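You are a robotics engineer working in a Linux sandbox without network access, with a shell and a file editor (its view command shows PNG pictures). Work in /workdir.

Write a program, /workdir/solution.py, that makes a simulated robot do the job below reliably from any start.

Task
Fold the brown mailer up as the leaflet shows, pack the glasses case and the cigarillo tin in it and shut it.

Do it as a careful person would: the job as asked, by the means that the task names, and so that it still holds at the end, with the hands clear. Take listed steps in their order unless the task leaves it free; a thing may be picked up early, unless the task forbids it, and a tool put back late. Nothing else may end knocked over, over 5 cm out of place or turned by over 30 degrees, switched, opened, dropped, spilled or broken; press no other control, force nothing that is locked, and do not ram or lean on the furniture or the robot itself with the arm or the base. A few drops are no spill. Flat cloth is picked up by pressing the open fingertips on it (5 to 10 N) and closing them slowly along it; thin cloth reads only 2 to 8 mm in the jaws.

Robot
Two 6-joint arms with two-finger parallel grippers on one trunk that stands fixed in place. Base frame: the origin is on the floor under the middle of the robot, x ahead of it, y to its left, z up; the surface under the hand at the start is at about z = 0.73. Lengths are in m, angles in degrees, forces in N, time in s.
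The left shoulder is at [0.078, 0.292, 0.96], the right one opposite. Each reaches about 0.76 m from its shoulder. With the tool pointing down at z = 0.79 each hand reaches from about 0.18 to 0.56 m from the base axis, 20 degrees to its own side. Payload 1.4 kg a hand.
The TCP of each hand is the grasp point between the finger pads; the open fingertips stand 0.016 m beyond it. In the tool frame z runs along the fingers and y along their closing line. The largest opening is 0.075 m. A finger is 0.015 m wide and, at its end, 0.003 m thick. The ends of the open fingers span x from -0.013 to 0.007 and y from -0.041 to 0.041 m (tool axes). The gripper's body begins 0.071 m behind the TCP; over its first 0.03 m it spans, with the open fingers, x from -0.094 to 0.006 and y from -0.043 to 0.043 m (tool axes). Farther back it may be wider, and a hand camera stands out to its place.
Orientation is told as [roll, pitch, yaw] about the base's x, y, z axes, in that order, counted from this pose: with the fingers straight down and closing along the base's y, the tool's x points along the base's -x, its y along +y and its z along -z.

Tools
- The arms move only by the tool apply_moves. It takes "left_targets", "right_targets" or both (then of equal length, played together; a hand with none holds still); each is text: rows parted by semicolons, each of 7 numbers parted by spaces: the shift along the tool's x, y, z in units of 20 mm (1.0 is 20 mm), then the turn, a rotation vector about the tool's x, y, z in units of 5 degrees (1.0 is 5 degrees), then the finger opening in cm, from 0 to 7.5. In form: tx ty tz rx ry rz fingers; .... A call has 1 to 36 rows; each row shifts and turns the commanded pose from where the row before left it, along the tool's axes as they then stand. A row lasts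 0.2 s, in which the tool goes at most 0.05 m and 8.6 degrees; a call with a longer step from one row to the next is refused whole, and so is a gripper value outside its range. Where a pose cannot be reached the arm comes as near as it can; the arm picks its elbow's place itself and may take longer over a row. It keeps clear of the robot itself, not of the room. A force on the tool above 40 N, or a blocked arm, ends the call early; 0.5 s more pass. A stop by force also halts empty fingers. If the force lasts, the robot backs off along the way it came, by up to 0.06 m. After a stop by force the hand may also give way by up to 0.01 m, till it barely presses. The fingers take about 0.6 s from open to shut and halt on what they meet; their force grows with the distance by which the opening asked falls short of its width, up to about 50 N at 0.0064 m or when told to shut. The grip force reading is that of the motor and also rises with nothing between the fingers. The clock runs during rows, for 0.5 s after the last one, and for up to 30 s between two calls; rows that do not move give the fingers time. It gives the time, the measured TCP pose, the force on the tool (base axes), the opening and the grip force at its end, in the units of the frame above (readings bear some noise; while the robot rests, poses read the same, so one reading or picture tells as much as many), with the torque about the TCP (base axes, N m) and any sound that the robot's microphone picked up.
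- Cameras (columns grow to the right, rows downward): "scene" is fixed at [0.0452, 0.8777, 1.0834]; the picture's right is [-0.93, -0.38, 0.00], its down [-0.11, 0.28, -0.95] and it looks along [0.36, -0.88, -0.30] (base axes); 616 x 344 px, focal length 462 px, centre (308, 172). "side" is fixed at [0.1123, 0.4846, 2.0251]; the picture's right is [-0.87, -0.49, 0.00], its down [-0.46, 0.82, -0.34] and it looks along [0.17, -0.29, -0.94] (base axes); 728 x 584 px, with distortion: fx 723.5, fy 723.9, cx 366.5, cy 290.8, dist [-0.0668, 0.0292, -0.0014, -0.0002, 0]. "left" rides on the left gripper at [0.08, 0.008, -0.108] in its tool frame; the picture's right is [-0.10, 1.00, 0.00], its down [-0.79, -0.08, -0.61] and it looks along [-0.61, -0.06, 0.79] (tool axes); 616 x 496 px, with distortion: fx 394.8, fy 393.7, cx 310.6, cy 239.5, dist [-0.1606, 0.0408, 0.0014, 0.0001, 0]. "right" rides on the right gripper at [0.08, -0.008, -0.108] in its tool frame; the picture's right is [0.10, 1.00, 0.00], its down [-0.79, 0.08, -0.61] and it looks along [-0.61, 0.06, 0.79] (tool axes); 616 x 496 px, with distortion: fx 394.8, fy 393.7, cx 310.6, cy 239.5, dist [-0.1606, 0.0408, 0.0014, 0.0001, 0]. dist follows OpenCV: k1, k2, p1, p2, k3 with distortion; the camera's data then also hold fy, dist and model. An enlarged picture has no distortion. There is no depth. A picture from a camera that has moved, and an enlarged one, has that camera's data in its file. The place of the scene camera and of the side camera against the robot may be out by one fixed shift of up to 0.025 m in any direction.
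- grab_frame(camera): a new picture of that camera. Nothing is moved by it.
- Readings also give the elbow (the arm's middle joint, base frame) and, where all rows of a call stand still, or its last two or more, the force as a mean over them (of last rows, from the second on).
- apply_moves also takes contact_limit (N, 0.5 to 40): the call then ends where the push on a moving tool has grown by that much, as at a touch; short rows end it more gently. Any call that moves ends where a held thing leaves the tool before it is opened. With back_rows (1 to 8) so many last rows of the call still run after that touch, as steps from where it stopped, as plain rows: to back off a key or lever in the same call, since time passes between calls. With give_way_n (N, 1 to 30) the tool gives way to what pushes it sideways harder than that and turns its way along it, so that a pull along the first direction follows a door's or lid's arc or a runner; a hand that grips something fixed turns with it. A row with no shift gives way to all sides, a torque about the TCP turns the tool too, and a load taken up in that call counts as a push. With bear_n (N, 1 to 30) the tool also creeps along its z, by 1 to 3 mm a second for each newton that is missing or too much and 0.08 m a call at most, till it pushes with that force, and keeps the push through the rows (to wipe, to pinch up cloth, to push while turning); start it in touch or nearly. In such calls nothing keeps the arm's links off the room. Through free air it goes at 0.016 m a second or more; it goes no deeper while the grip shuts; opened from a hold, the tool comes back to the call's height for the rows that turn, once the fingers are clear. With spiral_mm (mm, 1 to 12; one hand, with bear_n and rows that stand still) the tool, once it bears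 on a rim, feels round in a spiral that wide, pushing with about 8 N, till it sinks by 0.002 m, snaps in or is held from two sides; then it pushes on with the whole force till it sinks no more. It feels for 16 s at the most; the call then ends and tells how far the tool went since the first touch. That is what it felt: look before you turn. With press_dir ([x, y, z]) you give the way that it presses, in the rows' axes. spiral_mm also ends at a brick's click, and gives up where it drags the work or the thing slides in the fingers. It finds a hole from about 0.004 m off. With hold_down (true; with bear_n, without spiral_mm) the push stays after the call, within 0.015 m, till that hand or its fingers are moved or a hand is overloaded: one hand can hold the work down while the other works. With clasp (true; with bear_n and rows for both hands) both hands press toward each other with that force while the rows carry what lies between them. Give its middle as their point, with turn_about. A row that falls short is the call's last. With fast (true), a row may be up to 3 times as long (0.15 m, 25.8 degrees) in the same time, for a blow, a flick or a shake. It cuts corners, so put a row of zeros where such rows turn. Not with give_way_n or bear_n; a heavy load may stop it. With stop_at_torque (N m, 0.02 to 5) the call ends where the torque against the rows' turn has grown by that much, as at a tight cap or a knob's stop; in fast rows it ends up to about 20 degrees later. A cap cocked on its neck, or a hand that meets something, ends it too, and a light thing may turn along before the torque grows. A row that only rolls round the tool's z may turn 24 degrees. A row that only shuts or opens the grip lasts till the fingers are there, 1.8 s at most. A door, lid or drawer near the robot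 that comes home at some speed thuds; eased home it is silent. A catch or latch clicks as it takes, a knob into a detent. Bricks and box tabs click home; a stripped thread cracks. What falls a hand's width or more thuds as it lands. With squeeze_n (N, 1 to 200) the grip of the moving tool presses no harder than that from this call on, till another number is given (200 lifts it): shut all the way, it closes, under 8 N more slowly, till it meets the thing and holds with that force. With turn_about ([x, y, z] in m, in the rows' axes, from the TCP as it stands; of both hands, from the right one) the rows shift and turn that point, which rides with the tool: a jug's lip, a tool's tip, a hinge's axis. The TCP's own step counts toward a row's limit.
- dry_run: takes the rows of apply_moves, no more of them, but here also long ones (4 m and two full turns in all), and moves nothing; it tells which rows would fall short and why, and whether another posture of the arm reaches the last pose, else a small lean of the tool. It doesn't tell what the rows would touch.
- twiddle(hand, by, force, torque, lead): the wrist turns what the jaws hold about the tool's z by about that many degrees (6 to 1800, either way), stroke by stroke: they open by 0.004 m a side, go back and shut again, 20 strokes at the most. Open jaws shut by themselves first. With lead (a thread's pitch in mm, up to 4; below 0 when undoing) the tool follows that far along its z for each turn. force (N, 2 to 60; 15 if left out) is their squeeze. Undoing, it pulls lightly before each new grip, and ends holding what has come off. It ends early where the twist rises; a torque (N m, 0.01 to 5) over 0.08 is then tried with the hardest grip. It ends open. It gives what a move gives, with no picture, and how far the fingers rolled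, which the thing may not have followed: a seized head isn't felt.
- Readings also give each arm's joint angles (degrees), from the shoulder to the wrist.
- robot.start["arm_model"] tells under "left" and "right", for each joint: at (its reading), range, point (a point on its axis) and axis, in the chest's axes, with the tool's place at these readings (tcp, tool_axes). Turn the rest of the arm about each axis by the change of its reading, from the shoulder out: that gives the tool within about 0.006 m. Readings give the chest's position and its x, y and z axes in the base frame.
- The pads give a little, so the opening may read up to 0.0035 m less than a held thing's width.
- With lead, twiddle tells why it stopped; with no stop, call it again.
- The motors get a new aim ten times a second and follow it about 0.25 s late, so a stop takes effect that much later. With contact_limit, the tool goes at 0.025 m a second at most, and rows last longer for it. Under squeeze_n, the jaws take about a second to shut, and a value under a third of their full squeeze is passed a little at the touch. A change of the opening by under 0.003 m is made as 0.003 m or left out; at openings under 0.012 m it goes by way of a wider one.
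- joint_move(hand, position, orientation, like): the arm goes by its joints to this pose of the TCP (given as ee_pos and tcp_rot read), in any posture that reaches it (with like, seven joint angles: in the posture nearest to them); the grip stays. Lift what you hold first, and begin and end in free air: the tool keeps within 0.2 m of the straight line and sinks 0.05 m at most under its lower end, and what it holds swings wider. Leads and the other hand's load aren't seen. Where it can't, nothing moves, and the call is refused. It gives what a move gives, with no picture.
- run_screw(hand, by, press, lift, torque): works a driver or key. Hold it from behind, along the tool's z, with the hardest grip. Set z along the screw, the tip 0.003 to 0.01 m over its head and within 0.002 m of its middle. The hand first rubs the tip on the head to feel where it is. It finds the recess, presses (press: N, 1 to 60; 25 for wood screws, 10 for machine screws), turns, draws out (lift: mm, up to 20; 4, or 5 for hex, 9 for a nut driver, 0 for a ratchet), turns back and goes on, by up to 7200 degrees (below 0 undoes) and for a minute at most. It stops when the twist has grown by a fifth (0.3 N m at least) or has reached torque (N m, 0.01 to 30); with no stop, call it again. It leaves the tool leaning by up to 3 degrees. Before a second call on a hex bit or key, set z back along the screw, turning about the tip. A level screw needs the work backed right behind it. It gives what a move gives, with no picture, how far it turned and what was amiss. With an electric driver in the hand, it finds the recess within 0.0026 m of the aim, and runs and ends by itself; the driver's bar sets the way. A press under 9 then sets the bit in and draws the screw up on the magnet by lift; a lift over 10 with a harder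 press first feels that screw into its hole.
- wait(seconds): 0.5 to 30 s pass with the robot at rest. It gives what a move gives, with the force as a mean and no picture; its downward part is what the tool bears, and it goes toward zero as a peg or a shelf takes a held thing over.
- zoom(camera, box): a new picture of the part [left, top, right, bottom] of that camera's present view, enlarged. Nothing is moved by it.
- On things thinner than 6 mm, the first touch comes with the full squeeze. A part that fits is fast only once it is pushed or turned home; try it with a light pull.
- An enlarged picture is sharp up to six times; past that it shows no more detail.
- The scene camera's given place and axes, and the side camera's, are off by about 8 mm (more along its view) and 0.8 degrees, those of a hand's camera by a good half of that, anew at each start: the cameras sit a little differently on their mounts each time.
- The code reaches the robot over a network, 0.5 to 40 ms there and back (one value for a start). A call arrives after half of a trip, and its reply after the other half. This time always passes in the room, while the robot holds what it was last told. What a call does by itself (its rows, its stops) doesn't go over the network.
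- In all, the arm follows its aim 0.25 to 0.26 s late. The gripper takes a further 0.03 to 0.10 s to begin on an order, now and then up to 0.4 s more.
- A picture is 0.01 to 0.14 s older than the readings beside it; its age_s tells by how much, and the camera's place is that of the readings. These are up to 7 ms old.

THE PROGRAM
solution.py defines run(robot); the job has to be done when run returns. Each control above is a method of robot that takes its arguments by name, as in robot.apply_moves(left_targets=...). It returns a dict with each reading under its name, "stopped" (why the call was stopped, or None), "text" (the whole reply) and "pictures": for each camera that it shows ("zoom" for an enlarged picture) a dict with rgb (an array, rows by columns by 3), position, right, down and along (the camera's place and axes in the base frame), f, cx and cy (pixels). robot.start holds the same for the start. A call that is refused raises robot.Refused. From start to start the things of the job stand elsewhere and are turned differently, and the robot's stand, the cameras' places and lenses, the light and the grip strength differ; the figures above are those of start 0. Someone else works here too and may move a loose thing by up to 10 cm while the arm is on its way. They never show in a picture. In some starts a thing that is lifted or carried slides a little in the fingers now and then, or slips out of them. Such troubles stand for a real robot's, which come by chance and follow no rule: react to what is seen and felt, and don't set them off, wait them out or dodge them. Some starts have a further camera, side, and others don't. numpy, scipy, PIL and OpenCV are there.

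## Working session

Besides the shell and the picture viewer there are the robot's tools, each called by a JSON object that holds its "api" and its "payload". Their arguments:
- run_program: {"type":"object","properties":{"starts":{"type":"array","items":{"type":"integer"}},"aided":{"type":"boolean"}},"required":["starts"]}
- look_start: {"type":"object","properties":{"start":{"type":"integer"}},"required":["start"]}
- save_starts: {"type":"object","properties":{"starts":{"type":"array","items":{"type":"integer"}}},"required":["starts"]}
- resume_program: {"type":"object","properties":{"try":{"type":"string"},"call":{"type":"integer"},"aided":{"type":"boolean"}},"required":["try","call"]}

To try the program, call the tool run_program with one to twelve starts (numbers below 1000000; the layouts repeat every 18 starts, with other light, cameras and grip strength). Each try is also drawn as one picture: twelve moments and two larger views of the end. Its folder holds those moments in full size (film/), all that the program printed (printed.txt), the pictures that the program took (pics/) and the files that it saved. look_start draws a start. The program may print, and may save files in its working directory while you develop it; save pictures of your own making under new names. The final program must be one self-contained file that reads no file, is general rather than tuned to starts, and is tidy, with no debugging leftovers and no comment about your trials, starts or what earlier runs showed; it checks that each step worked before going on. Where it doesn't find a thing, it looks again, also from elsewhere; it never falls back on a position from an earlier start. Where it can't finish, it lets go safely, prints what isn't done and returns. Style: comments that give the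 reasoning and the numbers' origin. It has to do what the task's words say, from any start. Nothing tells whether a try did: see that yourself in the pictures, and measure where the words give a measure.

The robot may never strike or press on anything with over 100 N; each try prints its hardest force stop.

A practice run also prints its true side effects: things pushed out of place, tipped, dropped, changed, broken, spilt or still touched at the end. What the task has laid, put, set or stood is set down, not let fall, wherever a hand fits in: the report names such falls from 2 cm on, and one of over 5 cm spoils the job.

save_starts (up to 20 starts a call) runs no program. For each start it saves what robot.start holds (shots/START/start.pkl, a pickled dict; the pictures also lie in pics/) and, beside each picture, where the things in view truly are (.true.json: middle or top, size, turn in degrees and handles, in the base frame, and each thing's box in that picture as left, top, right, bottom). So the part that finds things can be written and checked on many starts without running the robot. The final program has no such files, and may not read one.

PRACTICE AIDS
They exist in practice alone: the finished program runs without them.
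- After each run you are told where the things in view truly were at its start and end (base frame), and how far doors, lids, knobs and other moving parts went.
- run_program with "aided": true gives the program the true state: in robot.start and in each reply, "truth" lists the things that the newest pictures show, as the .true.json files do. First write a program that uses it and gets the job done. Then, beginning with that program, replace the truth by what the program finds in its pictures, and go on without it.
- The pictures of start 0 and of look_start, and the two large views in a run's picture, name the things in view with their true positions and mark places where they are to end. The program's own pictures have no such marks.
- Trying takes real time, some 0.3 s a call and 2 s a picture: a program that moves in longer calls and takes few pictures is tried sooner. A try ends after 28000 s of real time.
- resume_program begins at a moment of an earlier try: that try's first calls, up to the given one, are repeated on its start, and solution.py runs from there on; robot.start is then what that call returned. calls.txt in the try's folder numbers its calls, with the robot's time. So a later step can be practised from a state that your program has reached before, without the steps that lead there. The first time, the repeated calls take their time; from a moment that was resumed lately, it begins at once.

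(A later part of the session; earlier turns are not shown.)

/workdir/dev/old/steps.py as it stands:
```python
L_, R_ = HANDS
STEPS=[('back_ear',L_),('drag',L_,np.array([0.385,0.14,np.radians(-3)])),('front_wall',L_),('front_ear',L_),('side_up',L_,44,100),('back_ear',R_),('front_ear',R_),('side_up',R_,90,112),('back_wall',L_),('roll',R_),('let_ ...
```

```bash
cd /workdir/dev; sed -n 1,290p steps.py
```

```text
# ---------------------------------------------------------------- the steps

class Job(Bench):
    """A crease keeps about 0.56 of the angle to which it was bent and held, so 90 degrees take some 155."""

    def edge_lift(self, P, R):
        """Way points that lift a flat panel by friction, one open finger's pad pressed against its cut edge: near, bite, lift, off."""
        c, e, L = P.hinge, P.e, P.length
        need = MOMENT * P.width / L
        # Friction (0.5) must carry the lift with some to spare. A side panel gets less, or its other creases would buckle.
        press, top = (1 + 3 * need, 50) if len(P.names) == 1 else (5, 70)

        def at(r, z, force=(0, 0, 0)):
            return self.way(c + e * r + UP * z, R, 7.5, force, np.sign(R[:, 1] @ e))

        lift = []
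        for deg in range(5, top + 1, 5):
            r, t = rise(e, deg)
            lift.append(at(L * r @ e, L * r[2], t * need * min(1, deg / 20) - r * press * (1 - deg / 150)))
        bite = [at(L + 6, 0, -3 * UP), at(L, 0, -4.5 * e - 1.5 * UP), at(L, 0, -press * e)]
        return [at(L + 7, 30), at(L + 6, 8)], bite, lift, [at(L * r @ e + 10, L * r[2] + 2), at(L + 9, L * 0.6)]

    def raise_edge(self, h, P, R):
        """Leaves the panel standing some 17 degrees high, enough to get a finger behind it."""
        near = self.edge_lift(P, R)[0]
        self.travel(h, near[0])
        self.move({h: near[1:]}, 0.012)
        self.look()
        near, bite, lift, off = self.edge_lift(P, R)
        self.move({h: near[1:]})
        self.settle(h)
        self.move({h: bite[:1]}, 0.004)
        self.move({h: bite[1:2]}, 0.003)
        self.work(h, bite[2:] + lift, 0.006)
        self.work(h, off, 0.01)
        self.look(3, **{P.names[0]: 18})
        if self.angle(*P.names) < 8:
            raise Halt('the panel did not come up')

    def push(self, hinge, e, length, deg, need, R, grip, drop=12, press=2.2):
        """The outer finger's pad against the back of a panel that stands at deg, overlapping its edge by drop mm.

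        While the panel is low, the finger also presses toward the crease so as not to slip off."""
        r, t = rise(e, deg)
        across = np.cross(e, UP)
        down = unit(R[:, 2] - across * (R[:, 2] @ across))
        tip = r * length + down * min(drop, length * r[2] - 4) if down @ t < 0 else r * (length - drop)
        force = need * (t - r * np.interp(deg, (20, 45, 90), (press, 0.6 * press, 0)))
        return self.way(hinge + UP * 1.5 + tip - t * 1.5, R, grip, force, np.sign(R[:, 1] @ e))

    def push_over(self, h, P, R, ways, step, rest):
        """Gets behind the panel, raising it first if it lies flat, and pushes it along ways(), which starts from its angle."""
        lies_flat = self.angle(*P.names) < 10
        if lies_flat:
            self.raise_edge(h, P, R)
        path = ways()
        first = self.nudged(path[0], P.e * 10)
        if lies_flat:
            self.move({h: [slack(first, 0.02)]}, 0.015)
        else:
            self.travel(h, slack(first, 0.02))
        self.move({h: [first]}, 0.015)
        self.work(h, path, step, rest)
        return path

    def crease_flat(self, h, panel, attitude, options, top, spots, **also):
        """Folds a panel of the flat blank over to top degrees. An option is (place, lean along the crease, tilt, opening)."""
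        name = panel(options[0]).names[0]

        def over(o, start):
            P = panel(o)
            need = MOMENT * P.width / (P.length - 8)
            # The front wall's flat ears land on the side panels at the end and have to bend too.
            last, press = (2.6, 1.6) if name == 'front' else (1, 2)
            return [self.push(P.hinge, P.e, P.length, deg, need * np.interp(deg, (start, start + 18, 130, 150), (0.3, 1, 1, last)),
                              attitude(o, o[2]), o[3], press=press) for deg in np.linspace(start, top, 24)]

        def plan(o):
            near, bite, lift, _ = self.edge_lift(panel(o), attitude(o, 7))
            return [near[1], bite[2], lift[-1]] + few(over(o, 20))

        o = self.pair(h, options, plan, spots, **{name: top})
        self.push_over(h, panel(o), attitude(o, 7), lambda: over(o, self.angle(name)), 0.007, 12)
        back = [slack(w) for w in over(o, 0.6 * top - 15)[::-4]]
        self.work(h, back + [slack(back[-1], 0.04)], 0.015)
        self.look(3, **{name: 86}, **also)

    def back_ear(self, h):
        s = SIDE[h]
        self.crease_flat(h, lambda o: Flap(['bear' + LETTER[h]], np.array([o[0], s * 95, 0]), s * V, 54.3, 62),
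                         lambda o, tilt: lean(0, o[1], -s * tilt), list(product([88], (0, 12, 24, 36), (10, 25, 40), [3])),
                         150, [(30, -s * 20), (30, -s * 50), (10, -s * 50)])

    def front_wall(self, h):
        s = SIDE[h]
        self.crease_flat(h, lambda o: Flap(['front'], np.array([-59, s * o[0], 0]), -U, 68, 190),
                         lambda o, tilt: turn(V, -tilt) @ lean(s * 90, 0, -s * o[1]),
                         [(v, roll, 7, grip) for roll in (0, 12, 24) for v in (30, 45) for grip in (7.5, 5)],
                         157, [(28, 0), (28, -s * 15)], fearL=-16, fearR=-16)

    def on_panel(self, name, uv, along, edge, grip, force=(0, 0, 0), tip=None, **folds):
        """The jaws astride a panel, folded as given: fingertips at uv, fingers along and straight edge facing these ways of the blank."""
        R, t = [a[NAMES.index(name)] for a in fold({**self.world.angles(), **folds})]
        z = unit(along)
        x = unit(edge - z * (z @ edge))
        return self.way(R @ [*uv, 0] + t * 1000, R @ np.column_stack([x, np.cross(z, x), z]), grip, force, tip=tip)

    def front_ear(self, h):
        """Grips the ear of the standing front wall and turns it in. An option is (slant, how far the hand is turned at first)."""
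        s, name = SIDE[h], 'fear' + LETTER[h]

        def at(o, deg, grip=0, wall=85):
            return self.on_panel(name, (-98, s * 130), turn(UP, s * o[0]) @ U, -s * V, grip, **{'front': wall, name: deg})

        def astride(o, deg, wall, spare=0, push=0):
            """The hand is turned to o[1] already; its nearer pad lies spare mm from the end of the ear, which stands at deg."""
            w, behind = at(o, o[1], 0, wall), np.radians(o[1] - deg)
            grip = min(7.5, 4 + (o[1] - ear) * 0.07)
            off = w.R[:, 1] * np.sign(w.R[:, 1] @ (at(o, o[1] - 10, 0, wall).p - w.p))
            shift = w.R[:, 0] * max(0, 46 - 54 * np.cos(behind)) + off * (54 * np.sin(behind) + 1.5 + spare - grip * 5) - UP * 10
            return Way(w.p + shift / 1000, w.R, grip, np.r_[-off * push, np.cross(w.R @ TIP, -off * push) * 0.5])

        def open_round(o):
            return astride(o, ear, self.angle('front'), np.interp(o[1] - ear, (0, 35), (18, 7)))

        ear = self.angle(name)
        options = [(slant, ear + ahead) for ahead in (0, 20, 35, 50, 62, 72) for slant in (0, -15, 15, -30, 30)]
        o = self.pair(h, options, lambda o: [open_round(o), at(o, 55), at(o, 100), at(o, 153)],
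                      [(30, -s * 20), (30, -s * 50), (10, -s * 50)], **{name: 153})
        self.travel(h, slack(open_round(o), 0.05))
        self.look()
        ear = self.angle(name)
        self.move({h: [open_round(o)]})
        wall = 91  # a little inward: any pull outward would undo the front wall's crease
        drawn = [astride(o, deg, wall, 0, 2.5) for deg in np.arange(ear, o[1] - 22, 7)]
        self.move({h: drawn + [at(o, o[1], self.arm[h].aim.grip, wall), at(o, o[1], 0, wall)]}, 0.01, rest=2, squeeze_n=20)
        self.gripped(h, 0.003, 0.015)  # the ear may still lie slantwise in the jaws
        self.move({h: [at(o, deg, 0, wall) for deg in np.arange(153, o[1], -8)[::-1]]}, deg=8.3, rest=12)
        self.move({h: [at(o, deg, 0, wall) for deg in range(140, 89, -10)] + [at(o, 90, 2, wall)]}, rest=1)
        self.lift_off(h, 0.05)
        self.look(3, **{name: 85})

    def inner_hinge(self, h, u, outer, hook):
        """Where the inner wall turns, with the hook's bend shared alike by the two creases of the top strip."""
        e = SIDE[h] * V
        return U * u + e * 98.2 + rise(e, outer)[0] * 68.1 + rise(e, outer + hook / 2)[0] * 6.7

    def side_up(self, h, outer, hook):
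        """Creases a side: the outer wall up to one angle, then the hook (top strip and inner wall) over to the other."""
        s, n = SIDE[h], LETTER[h]
        P = Flap(['top' + n, 'inner' + n], np.array([-5, s * 170, 0]), s * V, 68.3, 112)

        def path(o):
            now = self.angle('outer' + n), max(self.angle(*P.names), 18)
            keys = [now, (5, 45), (0.3 * outer, 55), (0.55 * outer, 55), (0.83 * outer, 55), (outer, 65), (outer, 90), (outer, hook)]
            return [self.push(self.inner_hinge(h, -5, A, K), s * V, 65.3, A + K, 1.8, lean(0, o[0], -s * o[1]),
                              np.interp(A + K, (20, 60), (4.5, 3)), 15, 1.5) for A, K in via(np.maximum(keys, now), 29)]

        def plan(o):
            near, bite, lift, _ = self.edge_lift(P, lean(0, o[0], -s * 7))
            return [near[1], bite[2], lift[-1]] + few(path(o))

        o = self.pair(h, list(product((0, 12, 24, 36), (15, 30))), plan, [(10, -s * 30), (10, -s * 55), (-12, -s * 20), (-12, -s * 45)])
        ways = self.push_over(h, P, lean(0, o[0], -s * 7), lambda: path(o), 0.01, 8)
        self.work(h, [slack(w, 0.003) for w in ways[:12:-3]] + [slack(ways[13], 0.05)], 0.015)
        self.world.expect(3, **{'inner' + n: 8})
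        self.look(3, **{'outer' + n: 0.54 * outer, 'top' + n: 0.43 * hook})

    def back_wall(self, h):
        """Swings the back wall up by its ear, in strokes since the hand can pitch only so far, and keeps it pressed down there."""
        s, g = SIDE[h], OTHER[h]

        def stroke(start, pitch):
            end = min(94, start + 48 - pitch)
            return [self.on_ear(h, deg, 48 - end + deg, 0, -UP * np.interp(deg, (55, 90), (0, 6))) for deg in np.linspace(start, end, 9)], end

        for n in range(6):
            start = self.angle('back')
            pitch = self.pair(h, [p for p in (-20, -12, -4, 4, 12, 20) if p > min(start - 56, 19)], lambda p: few(stroke(start, p)[0], 3),
                              [(-10, -s * 10), (10, -s * 20), (-20, -s * 30)], back=90)
            astride = slack(stroke(start, pitch)[0][0])._replace(grip=3)
            if np.linalg.norm(astride.p - self.arm[h].aim.p) > 0.03:
                self.travel(h, slack(astride, 0.045)._replace(grip=4))
                self.look()
            ways, end = stroke(start, pitch)
            self.move({h: [slack(ways[0])._replace(grip=3)]}, 0.015)
            self.move({h: [slack(ways[0])]}, rest=2, squeeze_n=50)
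            self.gripped(h, 0.003)
            if start > 18:  # the lid is off the table, so the mailer now fits where the last steps need it
                self.place = FINAL_PLACE + [max(0, min(self.place[0] - FINAL_PLACE[0], 0.01)), 0, 0]
            if not self.in_place():
                hold, was = self.arm[g].aim, self.world.pose
                self.lift_off(g, 0.02)
                self.slide({h: slack(ways[0]), g: self.arm[g].aim})
                self.look(8, 4, back=start)
                hold = self.carried(hold, was, self.world.pose)
                self.move({g: [slack(hold), hold]}, 0.01)
                ways = stroke(start, pitch)[0]
            self.move({h: ways}, rest=3)
            if end > 88:
                break
            back = ways[::-1][:1 + int(8 * 24 / (end - start))]
            self.move({h: back + [slack(back[-1])._replace(grip=3)]}, rest=1)
            self.look(3, back=0.37 * end)
        else:
            raise Halt('the back wall does not stay up')
        self.move({h: [self.on_ear(h, 91, 45, 0, -10 * UP)]})
        self.lift_off(g, 0.11)
        self.look(3, 5, back=89)

    def roll(self, h):
        """Rolls a side wall over its two ears with the corner in the open jaws, pinches it, and presses its tabs home."""
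        s, n = SIDE[h], LETTER[h]
        e, outer, hook = s * V, self.angle('outer' + n), self.angle('top' + n, 'inner' + n)

        def at(u, pitch, v, z, tilt, grip, inward, down):
            return self.way((u, s * v, z), lean(0, pitch, -s * tilt), grip, -e * inward - UP * down, s)

        def swing(o):
            """The inner finger leads the hook over the ears, the outer one brings the wall up behind it."""
            ways, low = [], min(outer, 60)
            for a in np.linspace(low - 10, 82, 14):
                k, r, need = [np.interp(a, (low, low + 17, 82), x) for x in ((hook, hook + 8, max(70, hook + 8)), (22, 22, 28), (0.3, 2, 2.7))]
                along, t = rise(e, a + k)
                p = self.inner_hinge(h, 0, a, 10) + UP * 1.5 + along * r - t * 1.5
                span = np.clip(p[2] - 30, 0, 42)
                ways.append(at(*o, p @ e + span, p[2] - span, 45, span / 7, -need * t @ e, -need * t[2]))
            return ways

        def close(o):
            keys = [(*o, 47, 45, 6, 2.5, 2), (*o, 48, 30, 5.4, 3, 2.5), (*o, 47, 15, 4.8, 3, 3),
                    (22, 44, 43, 5, 4, 2.5, 4), (26, 47, 36, 0, 3.2, 2, 4), (26, 47, 30, 0, 2.4, 1, 2)]
            return [at(u, pitch, 99.7, *k) for u, pitch, *k in via(keys, 16)]

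        def heel(z, grip, down=0):
            """At a pitch of 47 degrees the gripper's heel reaches the wall's ridge while the fingers still pinch its foot."""
            return self.way((-36, s * 94.8, z), lean(0, 47), grip, -down * UP, tip=HEEL)

        def plan(o):
            return few(swing(o), 3) + few(close(o), 3) + [heel(70, 0, 14)]

        options = [(15, 40), (20, 46), (5, 32)]
        if self.rolled:
            o = self.pair(h, options, plan, [(-10, -s * 30), (-10, -s * 50), (10, -s * 40)], LID)
        else:  # the other hand holds the back wall
            o = self.best(h, options, plan, off=LID)
        self.travel(h, slack(swing(o)[0], 0.02))
        self.look()
        self.move({h: swing(o) + close(o)}, 0.01)
        self.heard = ''
        for _ in range(3):
            self.move({h: [heel(86, 1.6), heel(90, 0)]}, rest=4, squeeze_n=50)
            for down in (3, 10):
                if self.arm[h].opening < 0.0105 and 'click' not in self.heard:  # two walls and an ear are 9 mm
                    self.move({h: [heel(73, 0, down)]}, 0.005, rest=2, squeeze_n=5)  # the light pinch keeps the tabs over the slots
            if 'click' in self.heard:
                break
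        clicked = 'click' in self.heard
        self.let_go(h)
        self.look(5, 1 if clicked else 20, **{k + n: 90 if clicked else 65 for k in ('outer', 'top', 'inner')}, **{'fear' + n: 90, 'bear' + n: 90})
        if not clicked and self.angle('outer' + n, 'top' + n, 'inner' + n) < 260:
            raise Halt('the tabs did not click')
        self.rolled.append(h)

    def first_side(self):
        if self.angle('back') < 80 or not self.holding('left'):
            self.back_wall('left')
        self.roll('right')
        self.let_go('left')
        self.look(3, 3, back=89, bearL=self.angle('bearL'))

    def pack(self, name):
        """Lays the thing lengthwise in the middle of the box, on what is in it already."""
        h, size = 'right', GOODS[name][0]
        width, level = size[1] * 100, TABLE + 2 * HALF + sum(GOODS[n][0][2] for n in self.packed)

        def jaws(pose, floor, end, slant, grip):
            """Across its width, slanting toward one end so that the box's walls are missed; the tips 3 mm above what it lies on."""
            R = rotmat(UP * (pose[2] + np.pi * end)) @ lean(0, slant)
            return Way([*pose[:2], floor + 0.003] + unit(R[:, 0] * [1, 1, 0]) * 0.002 - R @ (TIP + [0.005, 0, 0]), R, grip)

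        def pick(o):
            return jaws(self.goods[name], floor, *o, 7.5)

        def put(o, grip=0, up=0):
            return slack(jaws([*self.to_base([-2, 0, 0])[:2], self.world.pose[2] + np.pi / 2], level, 0, o[1], grip), up)

        self.park('left')
```

```bash
cd /workdir/dev; sed -n 290,540p steps.py
```

```text
        self.park('left')
        if name not in self.goods:
            raise Lost('the %s is not to be seen' % name)
        high = TABLE + 0.095 - level  # the walls are 68 mm high
        for _ in range(4):  # until it is seen, from just above, where the hand has gone for it
            on_board = name in self.board and np.linalg.norm((self.goods[name] - self.board[name])[:2]) < 0.03
            floor = TABLE + BOARD * on_board
            o = self.best(h, [(end, slant) for slant in (20, 30, 10, 40) for end in (0, 1)], lambda o: [pick(o), put(o, width, high), put(o, width)])
            self.travel(h, slack(pick(o), 0.06))
            was, now = self.goods[name], find_goods(self.world, [self.view(h)], name, floor)
            if now is None:
                raise Lost('the %s is not where it was' % name)
            now[2] -= np.pi * np.round((now[2] - was[2]) / np.pi)
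            self.goods[name] = now
            if (np.abs(now - was) < [0.015, 0.015, 0.2]).all():
                break
        w = pick(o)
        self.move({h: [slack(w, 0.025)]})
        self.settle(h)
        self.move({h: [w]}, 0.008)
        self.move({h: [w._replace(grip=0)]}, rest=4, squeeze_n=25)
        self.gripped(h, size[1])
        self.move({h: [slack(w, 0.035)._replace(grip=0)]}, carrying=True)
        load = np.array([[*(w.R.T @ (UP * 0.007 + unit(w.R[:, 0] * [1, 1, 0]) * d) + TIP), 0.025] for d in (-0.05, 0, 0.05)])
        self.travel(h, self.nudged(put(o, 0, high), [-35, -200, 0]), load)
        self.look()
        self.gripped(h, size[1])
        self.move({h: [self.nudged(put(o, 0, high), -20 * U), put(o, 0, high)]}, carrying=True)
        self.settle(h, carrying=True)
        self.move({h: [put(o, 0, 0.012), put(o, 0, -0.002)]}, 0.012, rest=1, carrying=True)
        self.move({h: [put(o, width + 0.7)]}, rest=2)
        self.move({h: [put(o, width + 0.7, high), self.nudged(put(o, width + 0.7, high), [-20, -20, 10])]})
        if not self.inside(name, self.look(3)):
            raise Lost('the %s is not in the box' % name)
        self.packed.append(name)

    def inside(self, name, views):
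        """Whether some view shows 15 square cm of that thing's colour through the box's mouth."""
        for view in views:
            Rc, eye, _ = self.world.camera(view, self.world.x)
            mouth = np.array([self.to_base([u, v, 68]) for u, v in ((-59, -92), (59, -92), (59, 92), (-59, 92))])
            C = (mouth - eye) @ Rc
            if C[:, 2].min() > 0.02:
                shown = cv2.fillConvexPoly(np.zeros_like(view.hidden), view.pix(C).astype(np.int32), 1) & coloured(view, name)
                if shown.sum() * (C[:, 2].mean() / view.f[0]) ** 2 > 0.0015 * 0.5:
                    return True
        return False

    def flap(self, h):
        """Bends the flap to about 105 degrees only: its spring against the front wall is what keeps the lid shut."""
        s = SIDE[h]

        def at(o, deg, grip=0, pull=0, lid=0):
            D = turn(UP, s * o[0])
            return self.on_panel('flap', (241.5 + 22, s * 45), D @ -U, D @ V * s, grip, pull * U, TIP, lid=lid, flap=deg)

        def path(o):
            start = self.angle('flap')
            return [at(o, deg, 0, np.interp(deg - start, (0, 15), (0, 2.2))) for deg in np.linspace(start, o[1], 15)]

        def astride(grip, back=0):
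            w = at(o, self.angle('flap'), grip, 0, self.angle('lid'))
            return w._replace(p=w.p - w.R[:, 2] * back)

        o = self.pair(h, [(slant, top) for top in (104, 94, 84) for slant in (90, 78, 66)], lambda o: few(path(o)),
                      [(-59, -s * 30), (-59, -s * 50)], enough=0.004, flap=105, lid=3)
        self.travel(h, astride(4, 0.06))
        self.look()
        self.move({h: [astride(4)]}, 0.02)
        self.settle(h)
        self.move({h: [astride(0)]}, rest=2, squeeze_n=50)
        self.gripped(h, 0.003)
        self.work(h, path(o), 0.02, rest=8)
        self.work(h, [at(o, deg) for deg in np.linspace(o[1], 0.56 * o[1], 7)[1:]], 0.02)
        self.let_go(h, 3, 0.06)
        self.world.expect(3, lid=0)
        self.look(3, flap=0.55 * o[1])

    def wing(self, h):
        """One finger pushes the wing round, then the jaws pinch it against the lid, so that it stays past 90 degrees."""
        s, name = SIDE[h], 'wing' + LETTER[h]

        def at(o, deg, need=0, off=0, grip=7.5):
            """The front finger's innermost corner on the wing's outer face; the lid gives by 3 degrees a newton."""
            lid = self.angle('lid') + 3 * need * np.cos(np.radians(deg))
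            R, t = [a[NAMES.index(name)] for a in fold({**self.world.angles(), name: deg, 'lid': lid})]
            hand = lean(s * o[0], 0, -s * o[1])
            tip = TIP + [-0.005 * s * np.sign(hand[1, 0]), -np.sign(hand[0, 1]) * grip / 200, 0]
            spot = [187, s * (87.5 + np.interp(deg, (140, 175), (44, 30))), -np.interp(deg, (0, 90), (6, 1.5)) - off]
            return self.way(R @ spot + t * 1000, hand, grip, R @ [0, s * 0.15 * (deg < 100), 1] * need, tip=tip)

        def plan(o):
            return [at(o, 0, 0, 14)] + [at(o, deg, 3.2) for deg in (0, 50, 90, 125)] + [at(o, 175, 0, 0, 0.6)]

        o = self.pair(h, [(90, 45), (90, 38), (-90, 75), (-90, 68), (90, 32), (-90, 62)], plan,
                      [(-59, -s * 30), (-59, -s * 50), (-59, s * 25)], ('flap',), **{name: 160})
        self.travel(h, self.nudged(at(o, self.angle(name), 0, 14), s * 40 * V))
        self.look()
        start = self.angle(name)
        self.move({h: [at(o, start, 0, 14)]})
        ways = [at(o, deg, np.interp(deg - start, (0, 15), (1, 3.2))) for deg in np.linspace(start, 125, 20)]
        ways += [at(o, deg, need, 0, grip) for deg, need, grip in via([(130, 3.2, 7), (145, 3, 3.5), (160, 1, 1.8), (175, 0, 0.6)], 10)]
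        self.work(h, ways, 0.01)
        self.move({h: [ways[-1]._replace(grip=0)]}, rest=10, squeeze_n=12)
        back = [at(o, deg, 0, 3, grip) for deg, grip in via([(160, 2.5), (135, 5), (110, 7), (85, 7.5)], 7)]
        self.work(h, back + [self.nudged(back[-1], s * 40 * V)], 0.025)
        self.world.expect(3, lid=self.angle('lid'))
        self.look(3, **{name: 98})

    def on_lid(self, h, roll, lid, flap, pitch, r, spare, load, back):
        """One fingertip on the flap, r from its crease, the other on the lid or spare short of it: the jaws hold the corner.

        They push mostly downward, by that share (load) of the lid's crease, since the box slides under a level push."""
        Rs, ts = fold({**self.world.angles(), 'lid': lid, 'flap': flap})
        (A, a), (B, b) = [(Rs[NAMES.index(n)], ts[NAMES.index(n)] * 1000) for n in ('lid', 'flap')]
        hinge, front, across = A @ [127, 0, -1.5] + a, B @ [241.5 + r, 0, -1.5] + b, turn(V, -pitch) @ U
        span = min((hinge - front) @ A[:, 2] / (across @ A[:, 2]) + spare, 75)
        middle = front + across * span / 2
        lever = (front if spare else middle) - hinge
        down = (load * MOMENT * 175 + back * lever[2]) / -lever[0]
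        return self.way(middle, turn(V, -pitch) @ lean(-SIDE[h] * 90, 0, -SIDE[h] * roll), span / 10, U * back - UP * down)

    def shut(self, h):
        """Curls the flap under while bringing the lid down, so that flap and wings enter the box, then presses the lid home."""
        s = SIDE[h]

        def path(o):
            lid, flap, pitch = self.angle('lid'), self.angle('flap'), o[1]
            keys = [(12, 88, pitch, 42, 16, 0.7, 1), (18, 100, pitch - 3, 41, 8, 0.8, 1.5), (27, 110, pitch - 6, 40, 2, 0.8, 1.5),
                    (38, 115, -8, 41, 0, 0.8, 1), (46, 116, -8, 42, 0, 0.8, 1), (53, 116, -2, 42, 0, 0.8, 1),
                    (60, 116, 5, 42, 0, 0.8, 1), (67, 116, 12, 42, 0, 0.8, 1)]
            keys = [(lid, flap, pitch, 42, 26, 0, 0), (lid + 8, flap + 16, pitch, 42, 22, 0.4, 0)] + [k for k in keys if k[0] > lid + 8]
            return [self.on_lid(h, o[0], *k) for k in via(keys, 28)]

        def press(lid, pitch, r, grip, force):
            """The rear finger on the lid, r from its crease."""
            along, t = rise(U, 90 + lid)
            return self.way([59, 0, 69.5] + along * r - t * 1.5, turn(V, -pitch) @ lean(-s * 90, 0, -s * o[0]), grip, t * force, s)

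        self.park(OTHER[h])
        if self.holding(h):
            self.lift_off(h)
        o = (0, 0)
        if self.angle('lid') < 65:
            o = self.best(h, [(roll, pitch) for pitch in (0, 8, 16) for roll in (0, 10, 20)], lambda o: [slack(path(o)[0], 0.015)] + few(path(o), 7))
            self.travel(h, slack(path(o)[0], 0.015))
            self.look()
            home = [press(*k) for k in via([(71, 20, 66, 6, 4), (72, 8, 66, 7.5, 5), (77, -2, 66, 7.5, 6), (84, -6, 66, 7.5, 7), (90, -8, 66, 7.5, 8)], 9)]
            self.move({h: path(o)}, 0.012, squeeze_n=8)
            self.move({h: home}, 0.01, rest=3)
            self.move({h: [slack(home[-1]), slack(home[-1], 0.05)]})
            self.world.expect(3, wingL=92, wingR=92)
            self.look(5, 10, lid=88, flap=90)
            if self.angle('lid') < 65:
                raise Halt('the lid sprang open')
        w = press(91, 0, 98, 0, 9)
        self.travel(h, slack(w, 0.05))
        self.move({h: [slack(w), w]}, 0.012, rest=12)
        self.move({h: [slack(w), slack(w, 0.1)]})
        self.look(3, 5, lid=90)

    def steps(self):
        """What is to be done, how, how to tell that it is, and the creases that a failed attempt may have left anywhere."""
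        L, R = HANDS

        def crease(what, act, least, *names, also=()):
            return what, act, lambda: self.angle(*names) >= least, names + also

        def to_place():
            if self.place is None:
                self.place = self.working_place()
            self.drag()

        return [
            ('find the mailer', self.calibrate, lambda: self.table is not None, ()),
            crease('fold the left back ear', lambda: self.back_ear(L), 65, 'bearL'),
            ('slide the blank within reach', to_place, lambda: self.place is not None and self.in_place(1.5), ()),
            crease('raise the front wall', lambda: self.front_wall(L), 84, 'front', also=('fearL', 'fearR')),
            crease('fold the left front ear', lambda: self.front_ear(L), 72, 'fearL', also=('front',)),
            crease('crease the left side', lambda: self.side_up(L, 44, 100), 55, 'outerL', 'topL', 'innerL'),
            crease('fold the right back ear', lambda: self.back_ear(R), 65, 'bearR'),
            crease('fold the right front ear', lambda: self.front_ear(R), 72, 'fearR', also=('front',)),
            crease('crease the right side', lambda: self.side_up(R, 90, 112), 80, 'outerR', 'topR', 'innerR'),
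            ('raise the back wall and roll the right side', self.first_side, lambda: R in self.rolled, ('back', 'outerR', 'topR')),
            ('roll the left side', lambda: self.roll(L), lambda: L in self.rolled, ('outerL', 'topL')),
            *[('pack the ' + n, lambda n=n: self.pack(n), lambda n=n: n in self.packed, ()) for n in GOODS],
            crease('fold the flap', lambda: self.flap(R), 42, 'flap', also=('lid',)),
            crease('fold the right wing', lambda: self.wing(R), 88, 'wingR', also=('lid',)),
            crease('fold the left wing', lambda: self.wing(L), 88, 'wingL', also=('lid',)),
            crease('shut the lid', lambda: self.shut(L), 87, 'lid', also=('flap',))]

    def hands_off(self):
        """Frees both hands and raises them; goods that are still in the jaws are set down first."""
        for h, arm in self.arm.items():
            low = (arm.aim.p + arm.aim.R @ TIP)[2] - TABLE
            if arm.aim.grip == 0 and arm.opening > 0.03:
                self.move({h: [slack(arm.aim, 0.003 - low)]}, 0.01)
            if low < 0.2:
                self.let_go(h, max(arm.opening * 100 + 0.7, 3) if arm.opening < 0.065 else 7.5, 0.04)

    def recover(self, trouble, creases):
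        self.hands_off()
        self.world.expect(25, **{n: self.angle(n) for n in creases})
        if not isinstance(trouble, Lost):
            return self.look(8)
        if self.table is not None:
            for h in HANDS:
                self.park(h)
            self.survey()

    def attempt(self, what, act, done, creases):
        """Up to four tries at one step, each from what is seen after the last."""
        trouble = None
        for _ in range(4):
            try:
                if trouble:
                    self.recover(trouble, creases)
                    trouble = None
                if not done():
                    if not self.in_place(3):
                        self.drag()
                    act()
                if done():
                    return
            except (Halt, self.robot.Refused) as error:
                trouble = error
        raise Halt(trouble or 'it does not stay')


FINAL_PLACE = np.array([0.378, 0.17, 0])  # from here both arms reach round the standing lid, and clear the beam at the rolls


def run(robot):
    job = Job(robot)
    todo = job.steps()
    try:
        while todo:
            job.attempt(*todo[0])
            todo.pop(0)
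    except Halt as why:
        print('Not done: %s (%s).' % (', '.join(step[0] for step in todo), why))
    try:
        job.hands_off()
        for h in HANDS:
            job.park(h)
    except (Halt, robot.Refused) as why:
        print('The hands could not be parked (%s).' % why)
```

```bash
cd /workdir/dev; cat est.py; sed -n 1,60p vis.py
```

```text
# ---------------------------------------------------------------- the filter

OUTLINE, CUT, FAINT = range(3)  # an edge against the room; a cut edge's dark flutes against card; plain card against card
Edges = namedtuple('Edges', 'px normal kind weight panel at grad')
GRID = 0.004  # m per cell of the maps of the table, which span x from -0.2 to 1.1 and y from -0.7 to 0.9
CELLS = np.stack(np.meshgrid(np.arange(-0.2, 1.1, GRID), np.arange(-0.7, 0.9, GRID), TABLE, indexing='ij'), -1)[:, :, 0]


def cell(points):
    """(column, row) in those maps."""
    return ((np.asarray(points)[..., :2] - CELLS[0, 0, :2]) / GRID)[..., ::-1]


def contrast(view, e, reach):
    """How much each place across each edge, up to reach pixels either way, looks like that edge: 1 is plain to see."""
    s = np.arange(-reach - 2, reach + 3)
    across = e.px[:, None] + s[:, None] * e.normal[:, None]
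    along = 1.5 * e.normal[:, None, ::-1] * [1, -1]

    def step(image):
        k = sum(sample(image, across + t * along) for t in (-1, 0, 1)) / 3
        return (k[:, :-4] + 1.5 * k[:, 1:-3] - 1.5 * k[:, 3:-1] - k[:, 4:]) / 2.5

    warm, light, kind = step(view.warm) / 0.11, step(view.light) / 0.25, e.kind[:, None]
    return np.where(kind == OUTLINE, warm, np.where(kind == CUT, light, np.abs(light))) * view.sees(across[:, 2:-2])


class World:
    """Kalman filter over the arms' and cameras' errors, the mailer's place and its creases."""

    def __init__(self, kin):
        self.kin, self.at, self.x, spread = kin, {}, np.zeros(0), []
        deg = np.radians
        # Each arm: six joint offsets (the task's 2 to 6 degrees sit in the light wrist) and the sag of joints 2 to 5 per N m;
        # the shift of its base; what is left of its error at the present posture ('play'); its camera's shift and turn.
        blocks = [(h, deg([0] * 7 + [0.1, 0.85, 1]), deg([0.5, 0.5, 0.5, 3, 2.5, 2.5, 0.1, 0.15, 0.4, 0.4])) for h in HANDS]
        blocks += [(h + ' base', [0] * 3, [0.002] * 3) for h in HANDS]
        blocks += [(h + ' play', [0] * 6, deg([0.12, 0.15, 0.15, 0.25, 0.25, 0.3])) for h in HANDS]
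        blocks += [(h + ' cam', [0] * 6, [0.004, 0.003, 0.005, *deg([0.5] * 3)]) for h in HANDS]
        blocks += [('scene', [0] * 6, [0.015] * 6), ('box', [0.4, 0.1, 0], [0.1] * 3), ('fold', [0] * 16, [1e-3] * 16)]
        for name, mean, sd in blocks:
            self.at[name] = np.arange(len(sd)) + len(self.x)
            self.x, spread = np.r_[self.x, mean], np.r_[spread, sd]
        # Pointing down in front of its shoulder, a hand is only millimetres off: there the shift cancels the offsets.
        L = np.eye(len(self.x))
        for h in HANDS:
            p = np.array([0.35, 0.3 * SIDE[h], 0.9])
            L[np.ix_(self.at[h + ' base'], self.at[h][:6])] = -kin[h].jac(kin[h].ik(p, R0, kin[h].guess(p))[0])[2][:3]
        self.spread, self.P = spread, L * spread ** 2 @ L.T
        self.doubted = []
        self.rng = np.random.default_rng(0)

    def basis(self, h, q):
        """Joint offsets per state variable; the sag counts from the torques of a middling posture."""
        tau = gravity_torque(self.kin[h], q) - [0, 8, 4.5, 0, 0, 0]
        B = np.zeros((6, len(self.x)))
        B[:, self.at[h]], B[:, self.at[h + ' play']] = np.hstack([np.eye(6), np.diag(tau)[:, 1:5]]), np.eye(6)
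        return B

    def offset(self, h, q):
        return self.basis(h, q) @ self.x

    def shift(self, h):
        return self.x[self.at[h + ' base']]

    @property
    def pose(self):
        return self.x[self.at['box']]

    def frame(self, x=None):
        bx, by, heading = (self.x if x is None else x)[self.at['box']]
        return rotmat(UP * heading), np.array([bx, by, TABLE])

    def angles(self, x=None):
        return dict(zip(HINGES, np.degrees((self.x if x is None else x)[self.at['fold']])))

    def panels(self, x=None, **folds):
        Rb, c = self.frame(x)
        Rs, ts = fold({**self.angles(x), **folds})
        return Rb @ Rs, ts @ Rb.T + c

    def off_card(self, b, only=NAMES, **folds):
        """The least distance from the balls b to these panels."""
        Rs, ts = self.panels(**folds)
        k = [NAMES.index(n) for n in only]
        return off_box(np.einsum('kji,nkj->nki', Rs[k], b[:, None, :3] - ts[k]), b[:, 3:], BOUNDS[0][k], BOUNDS[1][k])

    def reset(self, i, mean, sd):
        self.x[i], self.P[i, :], self.P[:, i] = mean, 0, 0
        self.P[i, i] = np.square(sd)

    def observe(self, i, value, sd):
        gain = self.P[:, i] @ np.linalg.inv(self.P[np.ix_(i, i)] + sd ** 2 * np.eye(len(i)))
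        self.x, self.P = self.x + gain @ (value - self.x[i]), self.P - gain @ self.P[i]

    def hinge(self, name):
        return self.at['fold'][HINGES.index(name)]

    def expect(self, sd, **folds):
        """These creases should now stand so, give or take sd; the next update searches their whole range."""
        for name, deg in folds.items():
            self.reset(self.hinge(name), np.radians(deg), np.radians(sd))
            self.doubted.append(name)

    def doubt(self, name):
        return np.degrees(np.sqrt(self.P[self.hinge(name), self.hinge(name)]))

    def drift(self, mm):
        """The mailer may have slid by so much (and turned as much, 0.17 m out), and what stands may have given a little."""
        box, folds = self.at['box'], self.at['fold']
        self.P[box, box] += (mm / 1000 / np.array([1, 1, 0.17])) ** 2
        off_table = (np.abs(self.x[folds]) > 0.05) @ CARRIES[:, 1:]
        self.P[folds, folds] += off_table * np.radians(0.3 * min(mm, 4)) ** 2

    def camera(self, view, x):
        """The camera's axes and place, and its twist (shift, turn) per state variable."""
        name, A = view.name, np.zeros((6, len(x)))
        if name not in HANDS:
            d, A[:, self.at[name]] = x[self.at[name]], np.eye(6)
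            return rotmat(d[3:]) @ view.R, view.p + d[:3], A
        B = self.basis(name, view.q)
        p, R, pts, axs = self.kin[name].fk(view.q + view.bend + B @ x)
        # The camera's turn is taken about the fingertips, so that their place in its picture tells its shift alone.
        cam, tips = x[self.at[name + ' cam']], APEX * [1, 0, 1]
        D = rotmat(cam[3:])
        stalk = R @ D @ (view.p + cam[:3] - tips)
        eye = p + R @ tips + stalk
        A = np.vstack([np.cross(axs, eye - pts).T, axs.T]) @ B
        A[:, self.at[name + ' cam']] = np.block([[R, np.cross(R.T, stalk).T], [0 * R, R]])
        A[:3, self.at[name + ' base']] = np.eye(3)
        return R @ D @ view.R, eye + x[self.at[name + ' base']], A

    def edges(self, view, x, still=False):
        """The mailer's edges that this view should show; with still, only those that no doubted crease moves."""
        Rc, eye, _ = self.camera(view, x)
        Rs, ts = self.panels(x)
        i = EDGE_PANEL
        along = np.einsum('nij,nj->ni', Rs[i], EDGE_ALONG)
        out = np.cross(along, Rs[i, :, 2])
        face = Rs[:, :, 2] * np.sign(np.sum(Rs[:, :, 2] * (eye - ts), 1))[:, None]
        at = np.einsum('nij,nj->ni', Rs[i], EDGE_AT) + ts[i] + HALF * face[i] + 0.001 * out * ~EDGE_CUT[:, None]
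        C = (at - eye) @ Rc
        px = view.pix(C)
        keep = (C[:, 2] > 0.03) & (np.abs(C[:, :2]).max(1) < C[:, 2]) & view.sees(px)
        if still:
            keep &= ~CARRIES[[HINGES.index(n) for n in self.doubted]].any(0)[i]
        i, along, out, at, C, px, cut = [a[keep] for a in (i, along, out, at, C, px, EDGE_CUT)]
        grad = np.stack([(view.pix(C + 1e-5 * Rc[k]) - px) / 1e-5 for k in range(3)], -1)
        t = np.einsum('nij,nj->ni', grad, along)
        normal = t[:, ::-1] * [1, -1] / (np.linalg.norm(t, axis=1)[:, None] + 1e-9)
        normal *= np.where(np.einsum('ni,nij,nj->n', normal, grad, out) < 0, -1, 1)[:, None]
        beside = at + normal @ Rc[:, :2].T * np.maximum(0.003, 3 * C[:, 2:] / view.f[0])
        others = np.arange(len(NAMES)) != i[:, None]
        covered = ((crossings(Rs, ts, eye, at) < -0.003) & others).any(1)
        backed = (np.isfinite(crossings(Rs, ts, eye, beside)) & others).any(1)
        flutes = np.einsum('ni,nij,nj->n', normal, grad, face[i]) * -2 * HALF  # width of the cut face in pixels
        kind = np.where(backed, np.where(flutes > 1.5, CUT, FAINT), OUTLINE)
        # Points less than 5 pixels apart tell the same thing twice.
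        weight = np.minimum(np.linalg.norm(t, axis=1) * 0.004 / 5, 1) * np.where(kind == FAINT, 0.4, 1)
        keep = ~covered & (cut | ~backed)
        return Edges(*[a[keep] for a in (px, normal, kind, weight, i, at, grad)])

    def jacobian(self, view, x, e, g):
        """Change per state variable of the edges' pixels along some direction, g being that change per metre."""
        _, eye, A = self.camera(view, x)
        Rs, ts = self.panels(x)
        J = -np.hstack([g, np.cross(e.at - eye, g)]) @ A
        J[:, self.at['box']] = np.column_stack([g[:, :2], np.cross(e.at - self.frame(x)[1], g)[:, 2]])
        moment = np.cross(e.at, g)
        for k, name in enumerate(HINGES):
            axis, pivot = Rs[k + 1] @ PANELS[name].axis, Rs[k + 1] @ PANELS[name].at + ts[k + 1]
            J[:, self.at['fold'][k]] = CARRIES[k, e.panel] * (moment @ axis - g @ np.cross(axis, pivot))
        return J

    def rough(self, view, x, P):
        """Of thousands of states drawn round x, narrowing down on the best, the one whose outline fits the view best."""
        e = self.edges(view, x, still=True)
        k = np.nonzero(e.kind == OUTLINE)[0]
        if len(k) < 15:
            return x
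        e = Edges(*[a[k[::1 + len(k) // 200]] for a in e])
        J = np.stack([self.jacobian(view, x, e, e.grad[:, c]) for c in (0, 1)], -1).transpose(1, 0, 2)
        L = np.linalg.cholesky(P + 1e-14 * np.eye(len(x)))
        J = np.tensordot(L.T, J, 1)
        width, best = np.sqrt(np.mean(np.sum(J ** 2, 0))), np.zeros((1, len(x)))
        for scale in (1.4, 0.7, 0.35, 0.18, 0.09):
            blur = np.clip(0.25 * scale * width, 1.5, 12)
            slope = np.dstack(np.gradient(cv2.GaussianBlur(view.warm, (0, 0), blur))[::-1]) * (view.hidden == 0)[..., None]
            z = np.vstack([best, np.repeat(best, 1500 // len(best), 0)])
            z[len(best):] += scale * self.rng.normal(size=z[len(best):].shape)
            step = -np.sum(sample(slope, e.px + np.tensordot(z, J, 1), cv2.BORDER_CONSTANT) * e.normal, 2) * blur * 2.5
            best = z[np.argsort(-np.minimum(step / 0.2, 1) @ e.weight)[:30]]
        seen = J.reshape(len(x), -1)
        return x + L @ np.linalg.solve(seen @ seen.T + 50 * np.eye(len(x)), seen @ (best[0] @ seen))

    def fit(self, views, x, prior, P, reaches, still=False):
        """Gauss-Newton from x: each edge point is drawn to the likeliest edge within reach pixels, strays counting less."""
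        Pi = np.linalg.inv(P)
        H = Pi
        for reach in reaches:
            rows = [np.zeros((0, len(x) + 2))]
            for view in views:
                e = self.edges(view, x, still)
                if len(e.px):
                    c, s, n = contrast(view, e, reach), np.arange(-reach, reach + 1), np.arange(len(e.px))
                    j = np.clip((c * np.exp(-0.5 * (s / reach) ** 2)).argmax(1), 1, 2 * reach - 1)
                    left, peak, right = c[n, j - 1], c[n, j], c[n, j + 1]
                    d = s[j] + np.clip(0.5 * (left - right) / np.minimum(left - 2 * peak + right, -1e-6), -1, 1)
                    J = self.jacobian(view, x, e, np.einsum('ni,nij->nj', e.normal, e.grad))
                    # The model is good to 0.5 mm, the picture to 0.7 pixels; neighbours share their errors (the 8).
                    sd = np.maximum(np.hypot(0.7, 0.0005 * np.linalg.norm(e.grad[:, 0], axis=1)), reach / 4)
                    rows.append(np.column_stack([J / sd[:, None], d / sd, e.weight / 8])[peak > 0.36])
            rows = np.vstack(rows)
            J, d, dx = rows[:, :-2], rows[:, -2], np.zeros(len(x))
            for _ in range(4):
                w = rows[:, -1] / (1 + (d - J @ dx) ** 2 / 2) ** 2
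                H = J.T @ (J * w[:, None]) + Pi
                dx = np.linalg.solve(H, J.T @ (w * d) - Pi @ (x - prior))
            x = x + dx
        P = np.linalg.inv(H)
        return x, (P + P.T) / 2

    def score(self, view, x, reach=2):
        """What the view says for state x: each edge point counts for it if it is there, and against it if not."""
        e = self.edges(view, x)
        if not len(e.px):
            return 0.0
        return e.weight @ (np.clip(contrast(view, e, reach).max(1), 0, 1) - np.where(e.kind == FAINT, 0.3, 0.45))

    def match(self, views):
        """The share of the mailer's outline that is found where these views should show it."""
        due, found = 10, 0
        for view in views:
            e = self.edges(view, self.x)
            if len(e.px):
                w = e.weight * (e.kind == OUTLINE)
                due, found = due + w.sum(), found + w @ (contrast(view, e, 3).max(1) > 0.36)
        return found / due

    def scan(self, views, x, name):
        """x with this crease at the angle that fits best; an angle far from the expected one needs good evidence."""
        i = self.hinge(name)
        trials = np.tile(x, (70, 1))
        trials[:, i] = np.radians(np.linspace(-42, 130, 70))
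        odd = np.minimum(0.5 * (trials[:, i] - self.x[i]) ** 2 / self.P[i, i], 4)
        return trials[np.argmax([sum(self.score(v, t, 3) for v in views) for t in trials] - odd)]

    def update(self, views):
        for view in views:
            if view.name in HANDS:
                play = self.at[view.name + ' play']
                self.reset(play, 0, np.hypot(self.spread[play], 0.5 * view.bend))
        x, P = self.x, self.P
        for view in views:  # first the panels that have not moved, view by view
            fits = [self.fit([view], start, x, P, (10, 6, 4), still=True) for start in (x, self.rough(view, x, P))]
            x, P = max(fits, key=lambda f: self.score(view, f[0]) - 0.5 * (f[0] - x) @ np.linalg.solve(P, f[0] - x))
        for name in self.doubted * min(len(self.doubted), 2):
            x = self.scan(views, x, name)
        for i in map(self.hinge, self.doubted):  # a crease that was found far off is not drawn back
            self.x[i] = np.clip(self.x[i], x[i] - np.sqrt(self.P[i, i]), x[i] + np.sqrt(self.P[i, i]))
        self.x, self.P = self.fit(views, x, self.x, self.P, (6, 4, 3))
        self.doubted = []

    def from_above(self, view, image):
        """The image laid on the table's map, 0 where the view shows nothing."""
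        Rc, eye, _ = self.camera(view, self.x)
        C = (CELLS - eye) @ Rc
        px = view.pix(C)
        return sample(image.astype(np.float32), px) * view.sees(px) * (np.abs(C[..., :2]).max(2) < C[..., 2])

    def shadow(self, eye, x):
        """The cells of the map that the mailer covers, as seen from the eye."""
        image = np.zeros(CELLS.shape[:2], np.float32)
        for R, t, p in zip(*self.panels(x), PANELS.values()):
            d = p.outline @ R[:, :2].T + t - eye
            corners = cell(eye + d * (TABLE - eye[2]) / np.minimum(d[:, 2:], -0.02))
            cv2.fillPoly(image, [np.round(corners).astype(np.int32)], 1)
        return image

    def locate(self, views):
        """Searches the whole table for the mailer as it is folded: card within its outline and none for 3 cm round it."""
        maps = [(self.from_above(v, v.card()), self.camera(v, self.x)[1]) for v in views]
        x, best, half = self.x.copy(), (-np.inf, None), int(0.36 / GRID)
        middle = np.round(cell(self.pose)).astype(int).tolist()
        for heading in np.radians(np.arange(-180, 180, 5)):
            x[self.at['box'][2]], total = heading, 0
            for seen, eye in maps:
                card = cv2.getRectSubPix(self.shadow(eye, x), (2 * half + 1,) * 2, middle)
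                fits = cv2.filter2D(seen, -1, 2 * card - cv2.dilate(card, np.ones((15, 15))), borderType=cv2.BORDER_CONSTANT)
                total = total + cv2.GaussianBlur(fits, (0, 0), 0.012 / GRID)  # the views disagree by some centimetres
            best = max(best, (total.max(), (*CELLS.reshape(-1, 3)[total.argmax(), :2], heading)))
        self.reset(self.at['box'], best[1], (0.02, 0.02, 0.07))
        for view in sorted(views, key=lambda v: -self.edges(v, self.x).weight.sum()):
            self.update([view])

    def free_table(self, views):
        """For each cell, the distance to the nearest one that is unseen, or on a sharp edge in half the views of it.

        The table is plain and shadows are soft or move with the arms, so that is its rim, or something on it."""
        seen = edgy = 0
        for view in views:
            slope = np.hypot(*np.gradient(cv2.GaussianBlur(view.light, (0, 0), 1.2)))
            card = cv2.dilate(self.shadow(self.camera(view, self.x)[1], self.x), np.ones((5, 5)))
            seen = seen + self.from_above(view, view.hidden == 0)
            edgy = edgy + cv2.dilate(self.from_above(view, slope > 0.025) * (1 - card), np.ones((2, 2)))
        taken = (edgy >= 0.45 * seen) & (self.shadow(self.frame()[1] + UP, self.x) == 0)
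        _, labels, stats, _ = cv2.connectedComponentsWithStats(taken.astype(np.uint8))
        taken &= stats[labels, cv2.CC_STAT_AREA] > 100  # smaller specks are bits of shadow
        return cv2.distanceTransform((~taken).astype(np.uint8), cv2.DIST_L2, 5) * GRID


# ---------------------------------------------------------------- the goods

# Length, width and height (m), and a mix of red, green and blue that is high for that thing and not for card or table.
GOODS = {'glasses case': (np.array([0.135, 0.052, 0.021]), (-0.85, 0, 0.85)),
         'cigarillo tin': (np.array([0.105, 0.048, 0.018]), (0.75, -1.5, 0.75))}
BOARD = 0.008  # thickness of the board on which they lie at first


def coloured(view, name):
    rgb = cv2.blur(view.rgb, (3, 3))
    chroma = rgb @ GOODS[name][1] / (2 * rgb.mean(2) + 25)
    table = np.clip(np.percentile(chroma[view.hidden == 0], 70), -0.1, 0.05)  # the colour cast; the things read 0.2 to 0.3 more
    return ((chroma > table + 0.12) & (view.hidden == 0)).astype(np.uint8)


def find_goods(world, views, name, floor):
    """x, y and yaw of the thing, lying at height floor, from the view that shows most of it; None if none shows half of it."""
    size, found = GOODS[name][0], []
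    for view in views:
        Rc, eye, _ = world.camera(view, world.x)
        for blob in cv2.findContours(coloured(view, name), cv2.RETR_EXTERNAL, cv2.CHAIN_APPROX_NONE)[0]:
            if len(blob) < 60:
                continue
            hull = cv2.convexHull(blob)[:, 0]  # bridges print and glare
            px = np.vstack([np.linspace(a, b, 1 + np.abs(b - a).max() // 3, False) for a, b in zip(hull, np.roll(hull, -1, 0))])
            rays = view.rays(px)
            down = rays @ Rc.T
            top = (eye + down * (floor + 0.7 * size[2] - eye[2]) / np.minimum(down[:, 2:], -0.01))[:, :2].astype(np.float32)
            middle, sides, angle = cv2.minAreaRect(top)
            if (0.5 < cv2.contourArea(top) / size[:2].prod() < 2.2 and max(sides) < 1.5 * size[0] and min(sides) < 2 * size[1]
                    and 0.1 < middle[0] < 0.8 and abs(middle[1]) < 0.7):
                own = np.all([view.sees(px + d) for d in product((-6, 6), repeat=2)], 0)  # not the rim of the picture or of a finger
                guess = np.array([*middle, np.radians(angle + 90 * (sides[0] < sides[1]))])
                found.append((own.sum() * own.mean() ** 2, guess, rays[own], Rc, eye, view.f[0]))
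    if not found:
        return None
    _, guess, rays, Rc, eye, f = max(found, key=lambda k: k[0])
    # The corners are rounded and the foot lies in the dark, so the colour fills a block that is some 3 mm smaller all round.
    block = np.array(list(product((-0.5, 0.5), (-0.5, 0.5), (0.3, 1)))) * (size - [0.006, 0.004, 0.001])

    def misfit(pose):
        """How many pixels each point of the outline lies outside the silhouette of a block that lies so."""
        C = (block @ rotmat(UP * pose[2]).T + [*pose[:2], floor] - eye) @ Rc
        return np.r_[(rays @ ConvexHull(C[:, :2] / C[:, 2:]).equations.T).max(1) * f, (pose - guess) / [0.01, 0.01, 0.2]]

    return least_squares(misfit, guess, loss='soft_l1', f_scale=2, x_scale=[0.01, 0.01, 0.2]).x


# ---------------------------------------------------------------- the mailer

HALF = 0.0015  # half the card's thickness
Panel = namedtuple('Panel', 'parent at axis outline')


def blank():
    """The flat blank's panels, measured on pictures of it (mm): parent, a point on the crease, its axis, the outline."""
    def whole(half):
        return half + [(u, -v) for u, v in half[::-1]]

    parts = {'base': (None, (0, 0), (0, 0), whole([(-59, 98), (59, 98)])),
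             'front': ('base', (-59, 0), (0, 1), whole([(-116, 0.1), (-118.5, 7), (-127, 11), (-127, 95), (-59, 95)])),
             'back': ('base', (59, 0), (0, -1), whole([(127, 95), (59, 95)])),
             'lid': ('back', (127, 0), (0, -1), whole([(241.5, 87.5), (127, 87.5)])),
             'flap': ('lid', (241.5, 0), (0, -1),
                      whole([(302.5, 60), (300.5, 69.5), (296, 76), (289, 80.5), (281, 82), (241.5, 82)]))}
    ear = [(62.3, 95), (62.3, 145.3), (66, 149.3), (108.7, 149.3), (122.7, 124.5), (124.5, 95)]
    wing = [(129.8, 87.5), (131.2, 97), (135, 106), (141, 115), (151.4, 126), (164.8, 136.7), (178, 145.3),
            (213.5, 145.3), (234.6, 87.5)]
    outer = [(59, 98.2), (60.5, 104), (60.5, 166.3), (-60.5, 166.3), (-60.5, 104), (-59, 98.2)]
    for n, s in (('L', 1), ('R', -1)):
        for name, parent, v, pts in (('fear', 'front', 95, [(-u, v) for u, v in ear]), ('bear', 'back', 95, ear),
                                     ('outer', 'base', 98.2, outer),
                                     ('top', 'outer' + n, 166.3, [(56.2, 166.3), (56, 173), (-56, 173), (-56.2, 166.3)]),
                                     ('inner', 'top' + n, 173, [(56, 173), (53, 238.3), (-53, 238.3), (-56, 173)]),
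                                     ('wing', 'lid', 87.5, wing)):
            parts[name + n] = (parent, (0, s * v), (s, 0), [(a, s * b) for a, b in pts])
    panels = {}
    for name, (parent, at, axis, pts) in parts.items():
        pts = np.array(pts) / 1000
        anticlockwise = cv2.contourArea(pts.astype(np.float32), oriented=True) > 0
        panels[name] = Panel(parent, np.r_[at, 0] / 1000, np.r_[axis, 0.0], pts if anticlockwise else pts[::-1])
    return panels


PANELS = blank()  # 'fear' and 'bear' are the front and back ears
NAMES = list(PANELS)
HINGES = NAMES[1:]


def hangs_on(name, hinge):
    return name is not None and (name == hinge or hangs_on(PANELS[name].parent, hinge))


def hull_sides(outline):
    """The panel's convex hull as 12 half planes (a, b, c), inside where a u + b v <= c."""
    hull = cv2.convexHull(outline.astype(np.float32))[:, 0]
    normals = np.array([unit([d[1], -d[0]]) for d in np.roll(hull, -1, 0) - hull])
    return np.resize(np.column_stack([normals, np.sum(normals * hull, 1)]), (12, 3))


def edge_points():
    """Points every 4 mm round all panels and the four slots: place, direction, panel, and whether the card is cut there."""
    slots = [np.array(list(product(sorted([su * 0.0185, su * 0.0435]), sorted([sv * 0.089, sv * 0.094]))))[[0, 1, 3, 2]]
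             for su, sv in product((1, -1), (1, -1))]
    rows = []
    for i, loop in list(enumerate(p.outline for p in PANELS.values())) + [(0, s) for s in slots]:
```

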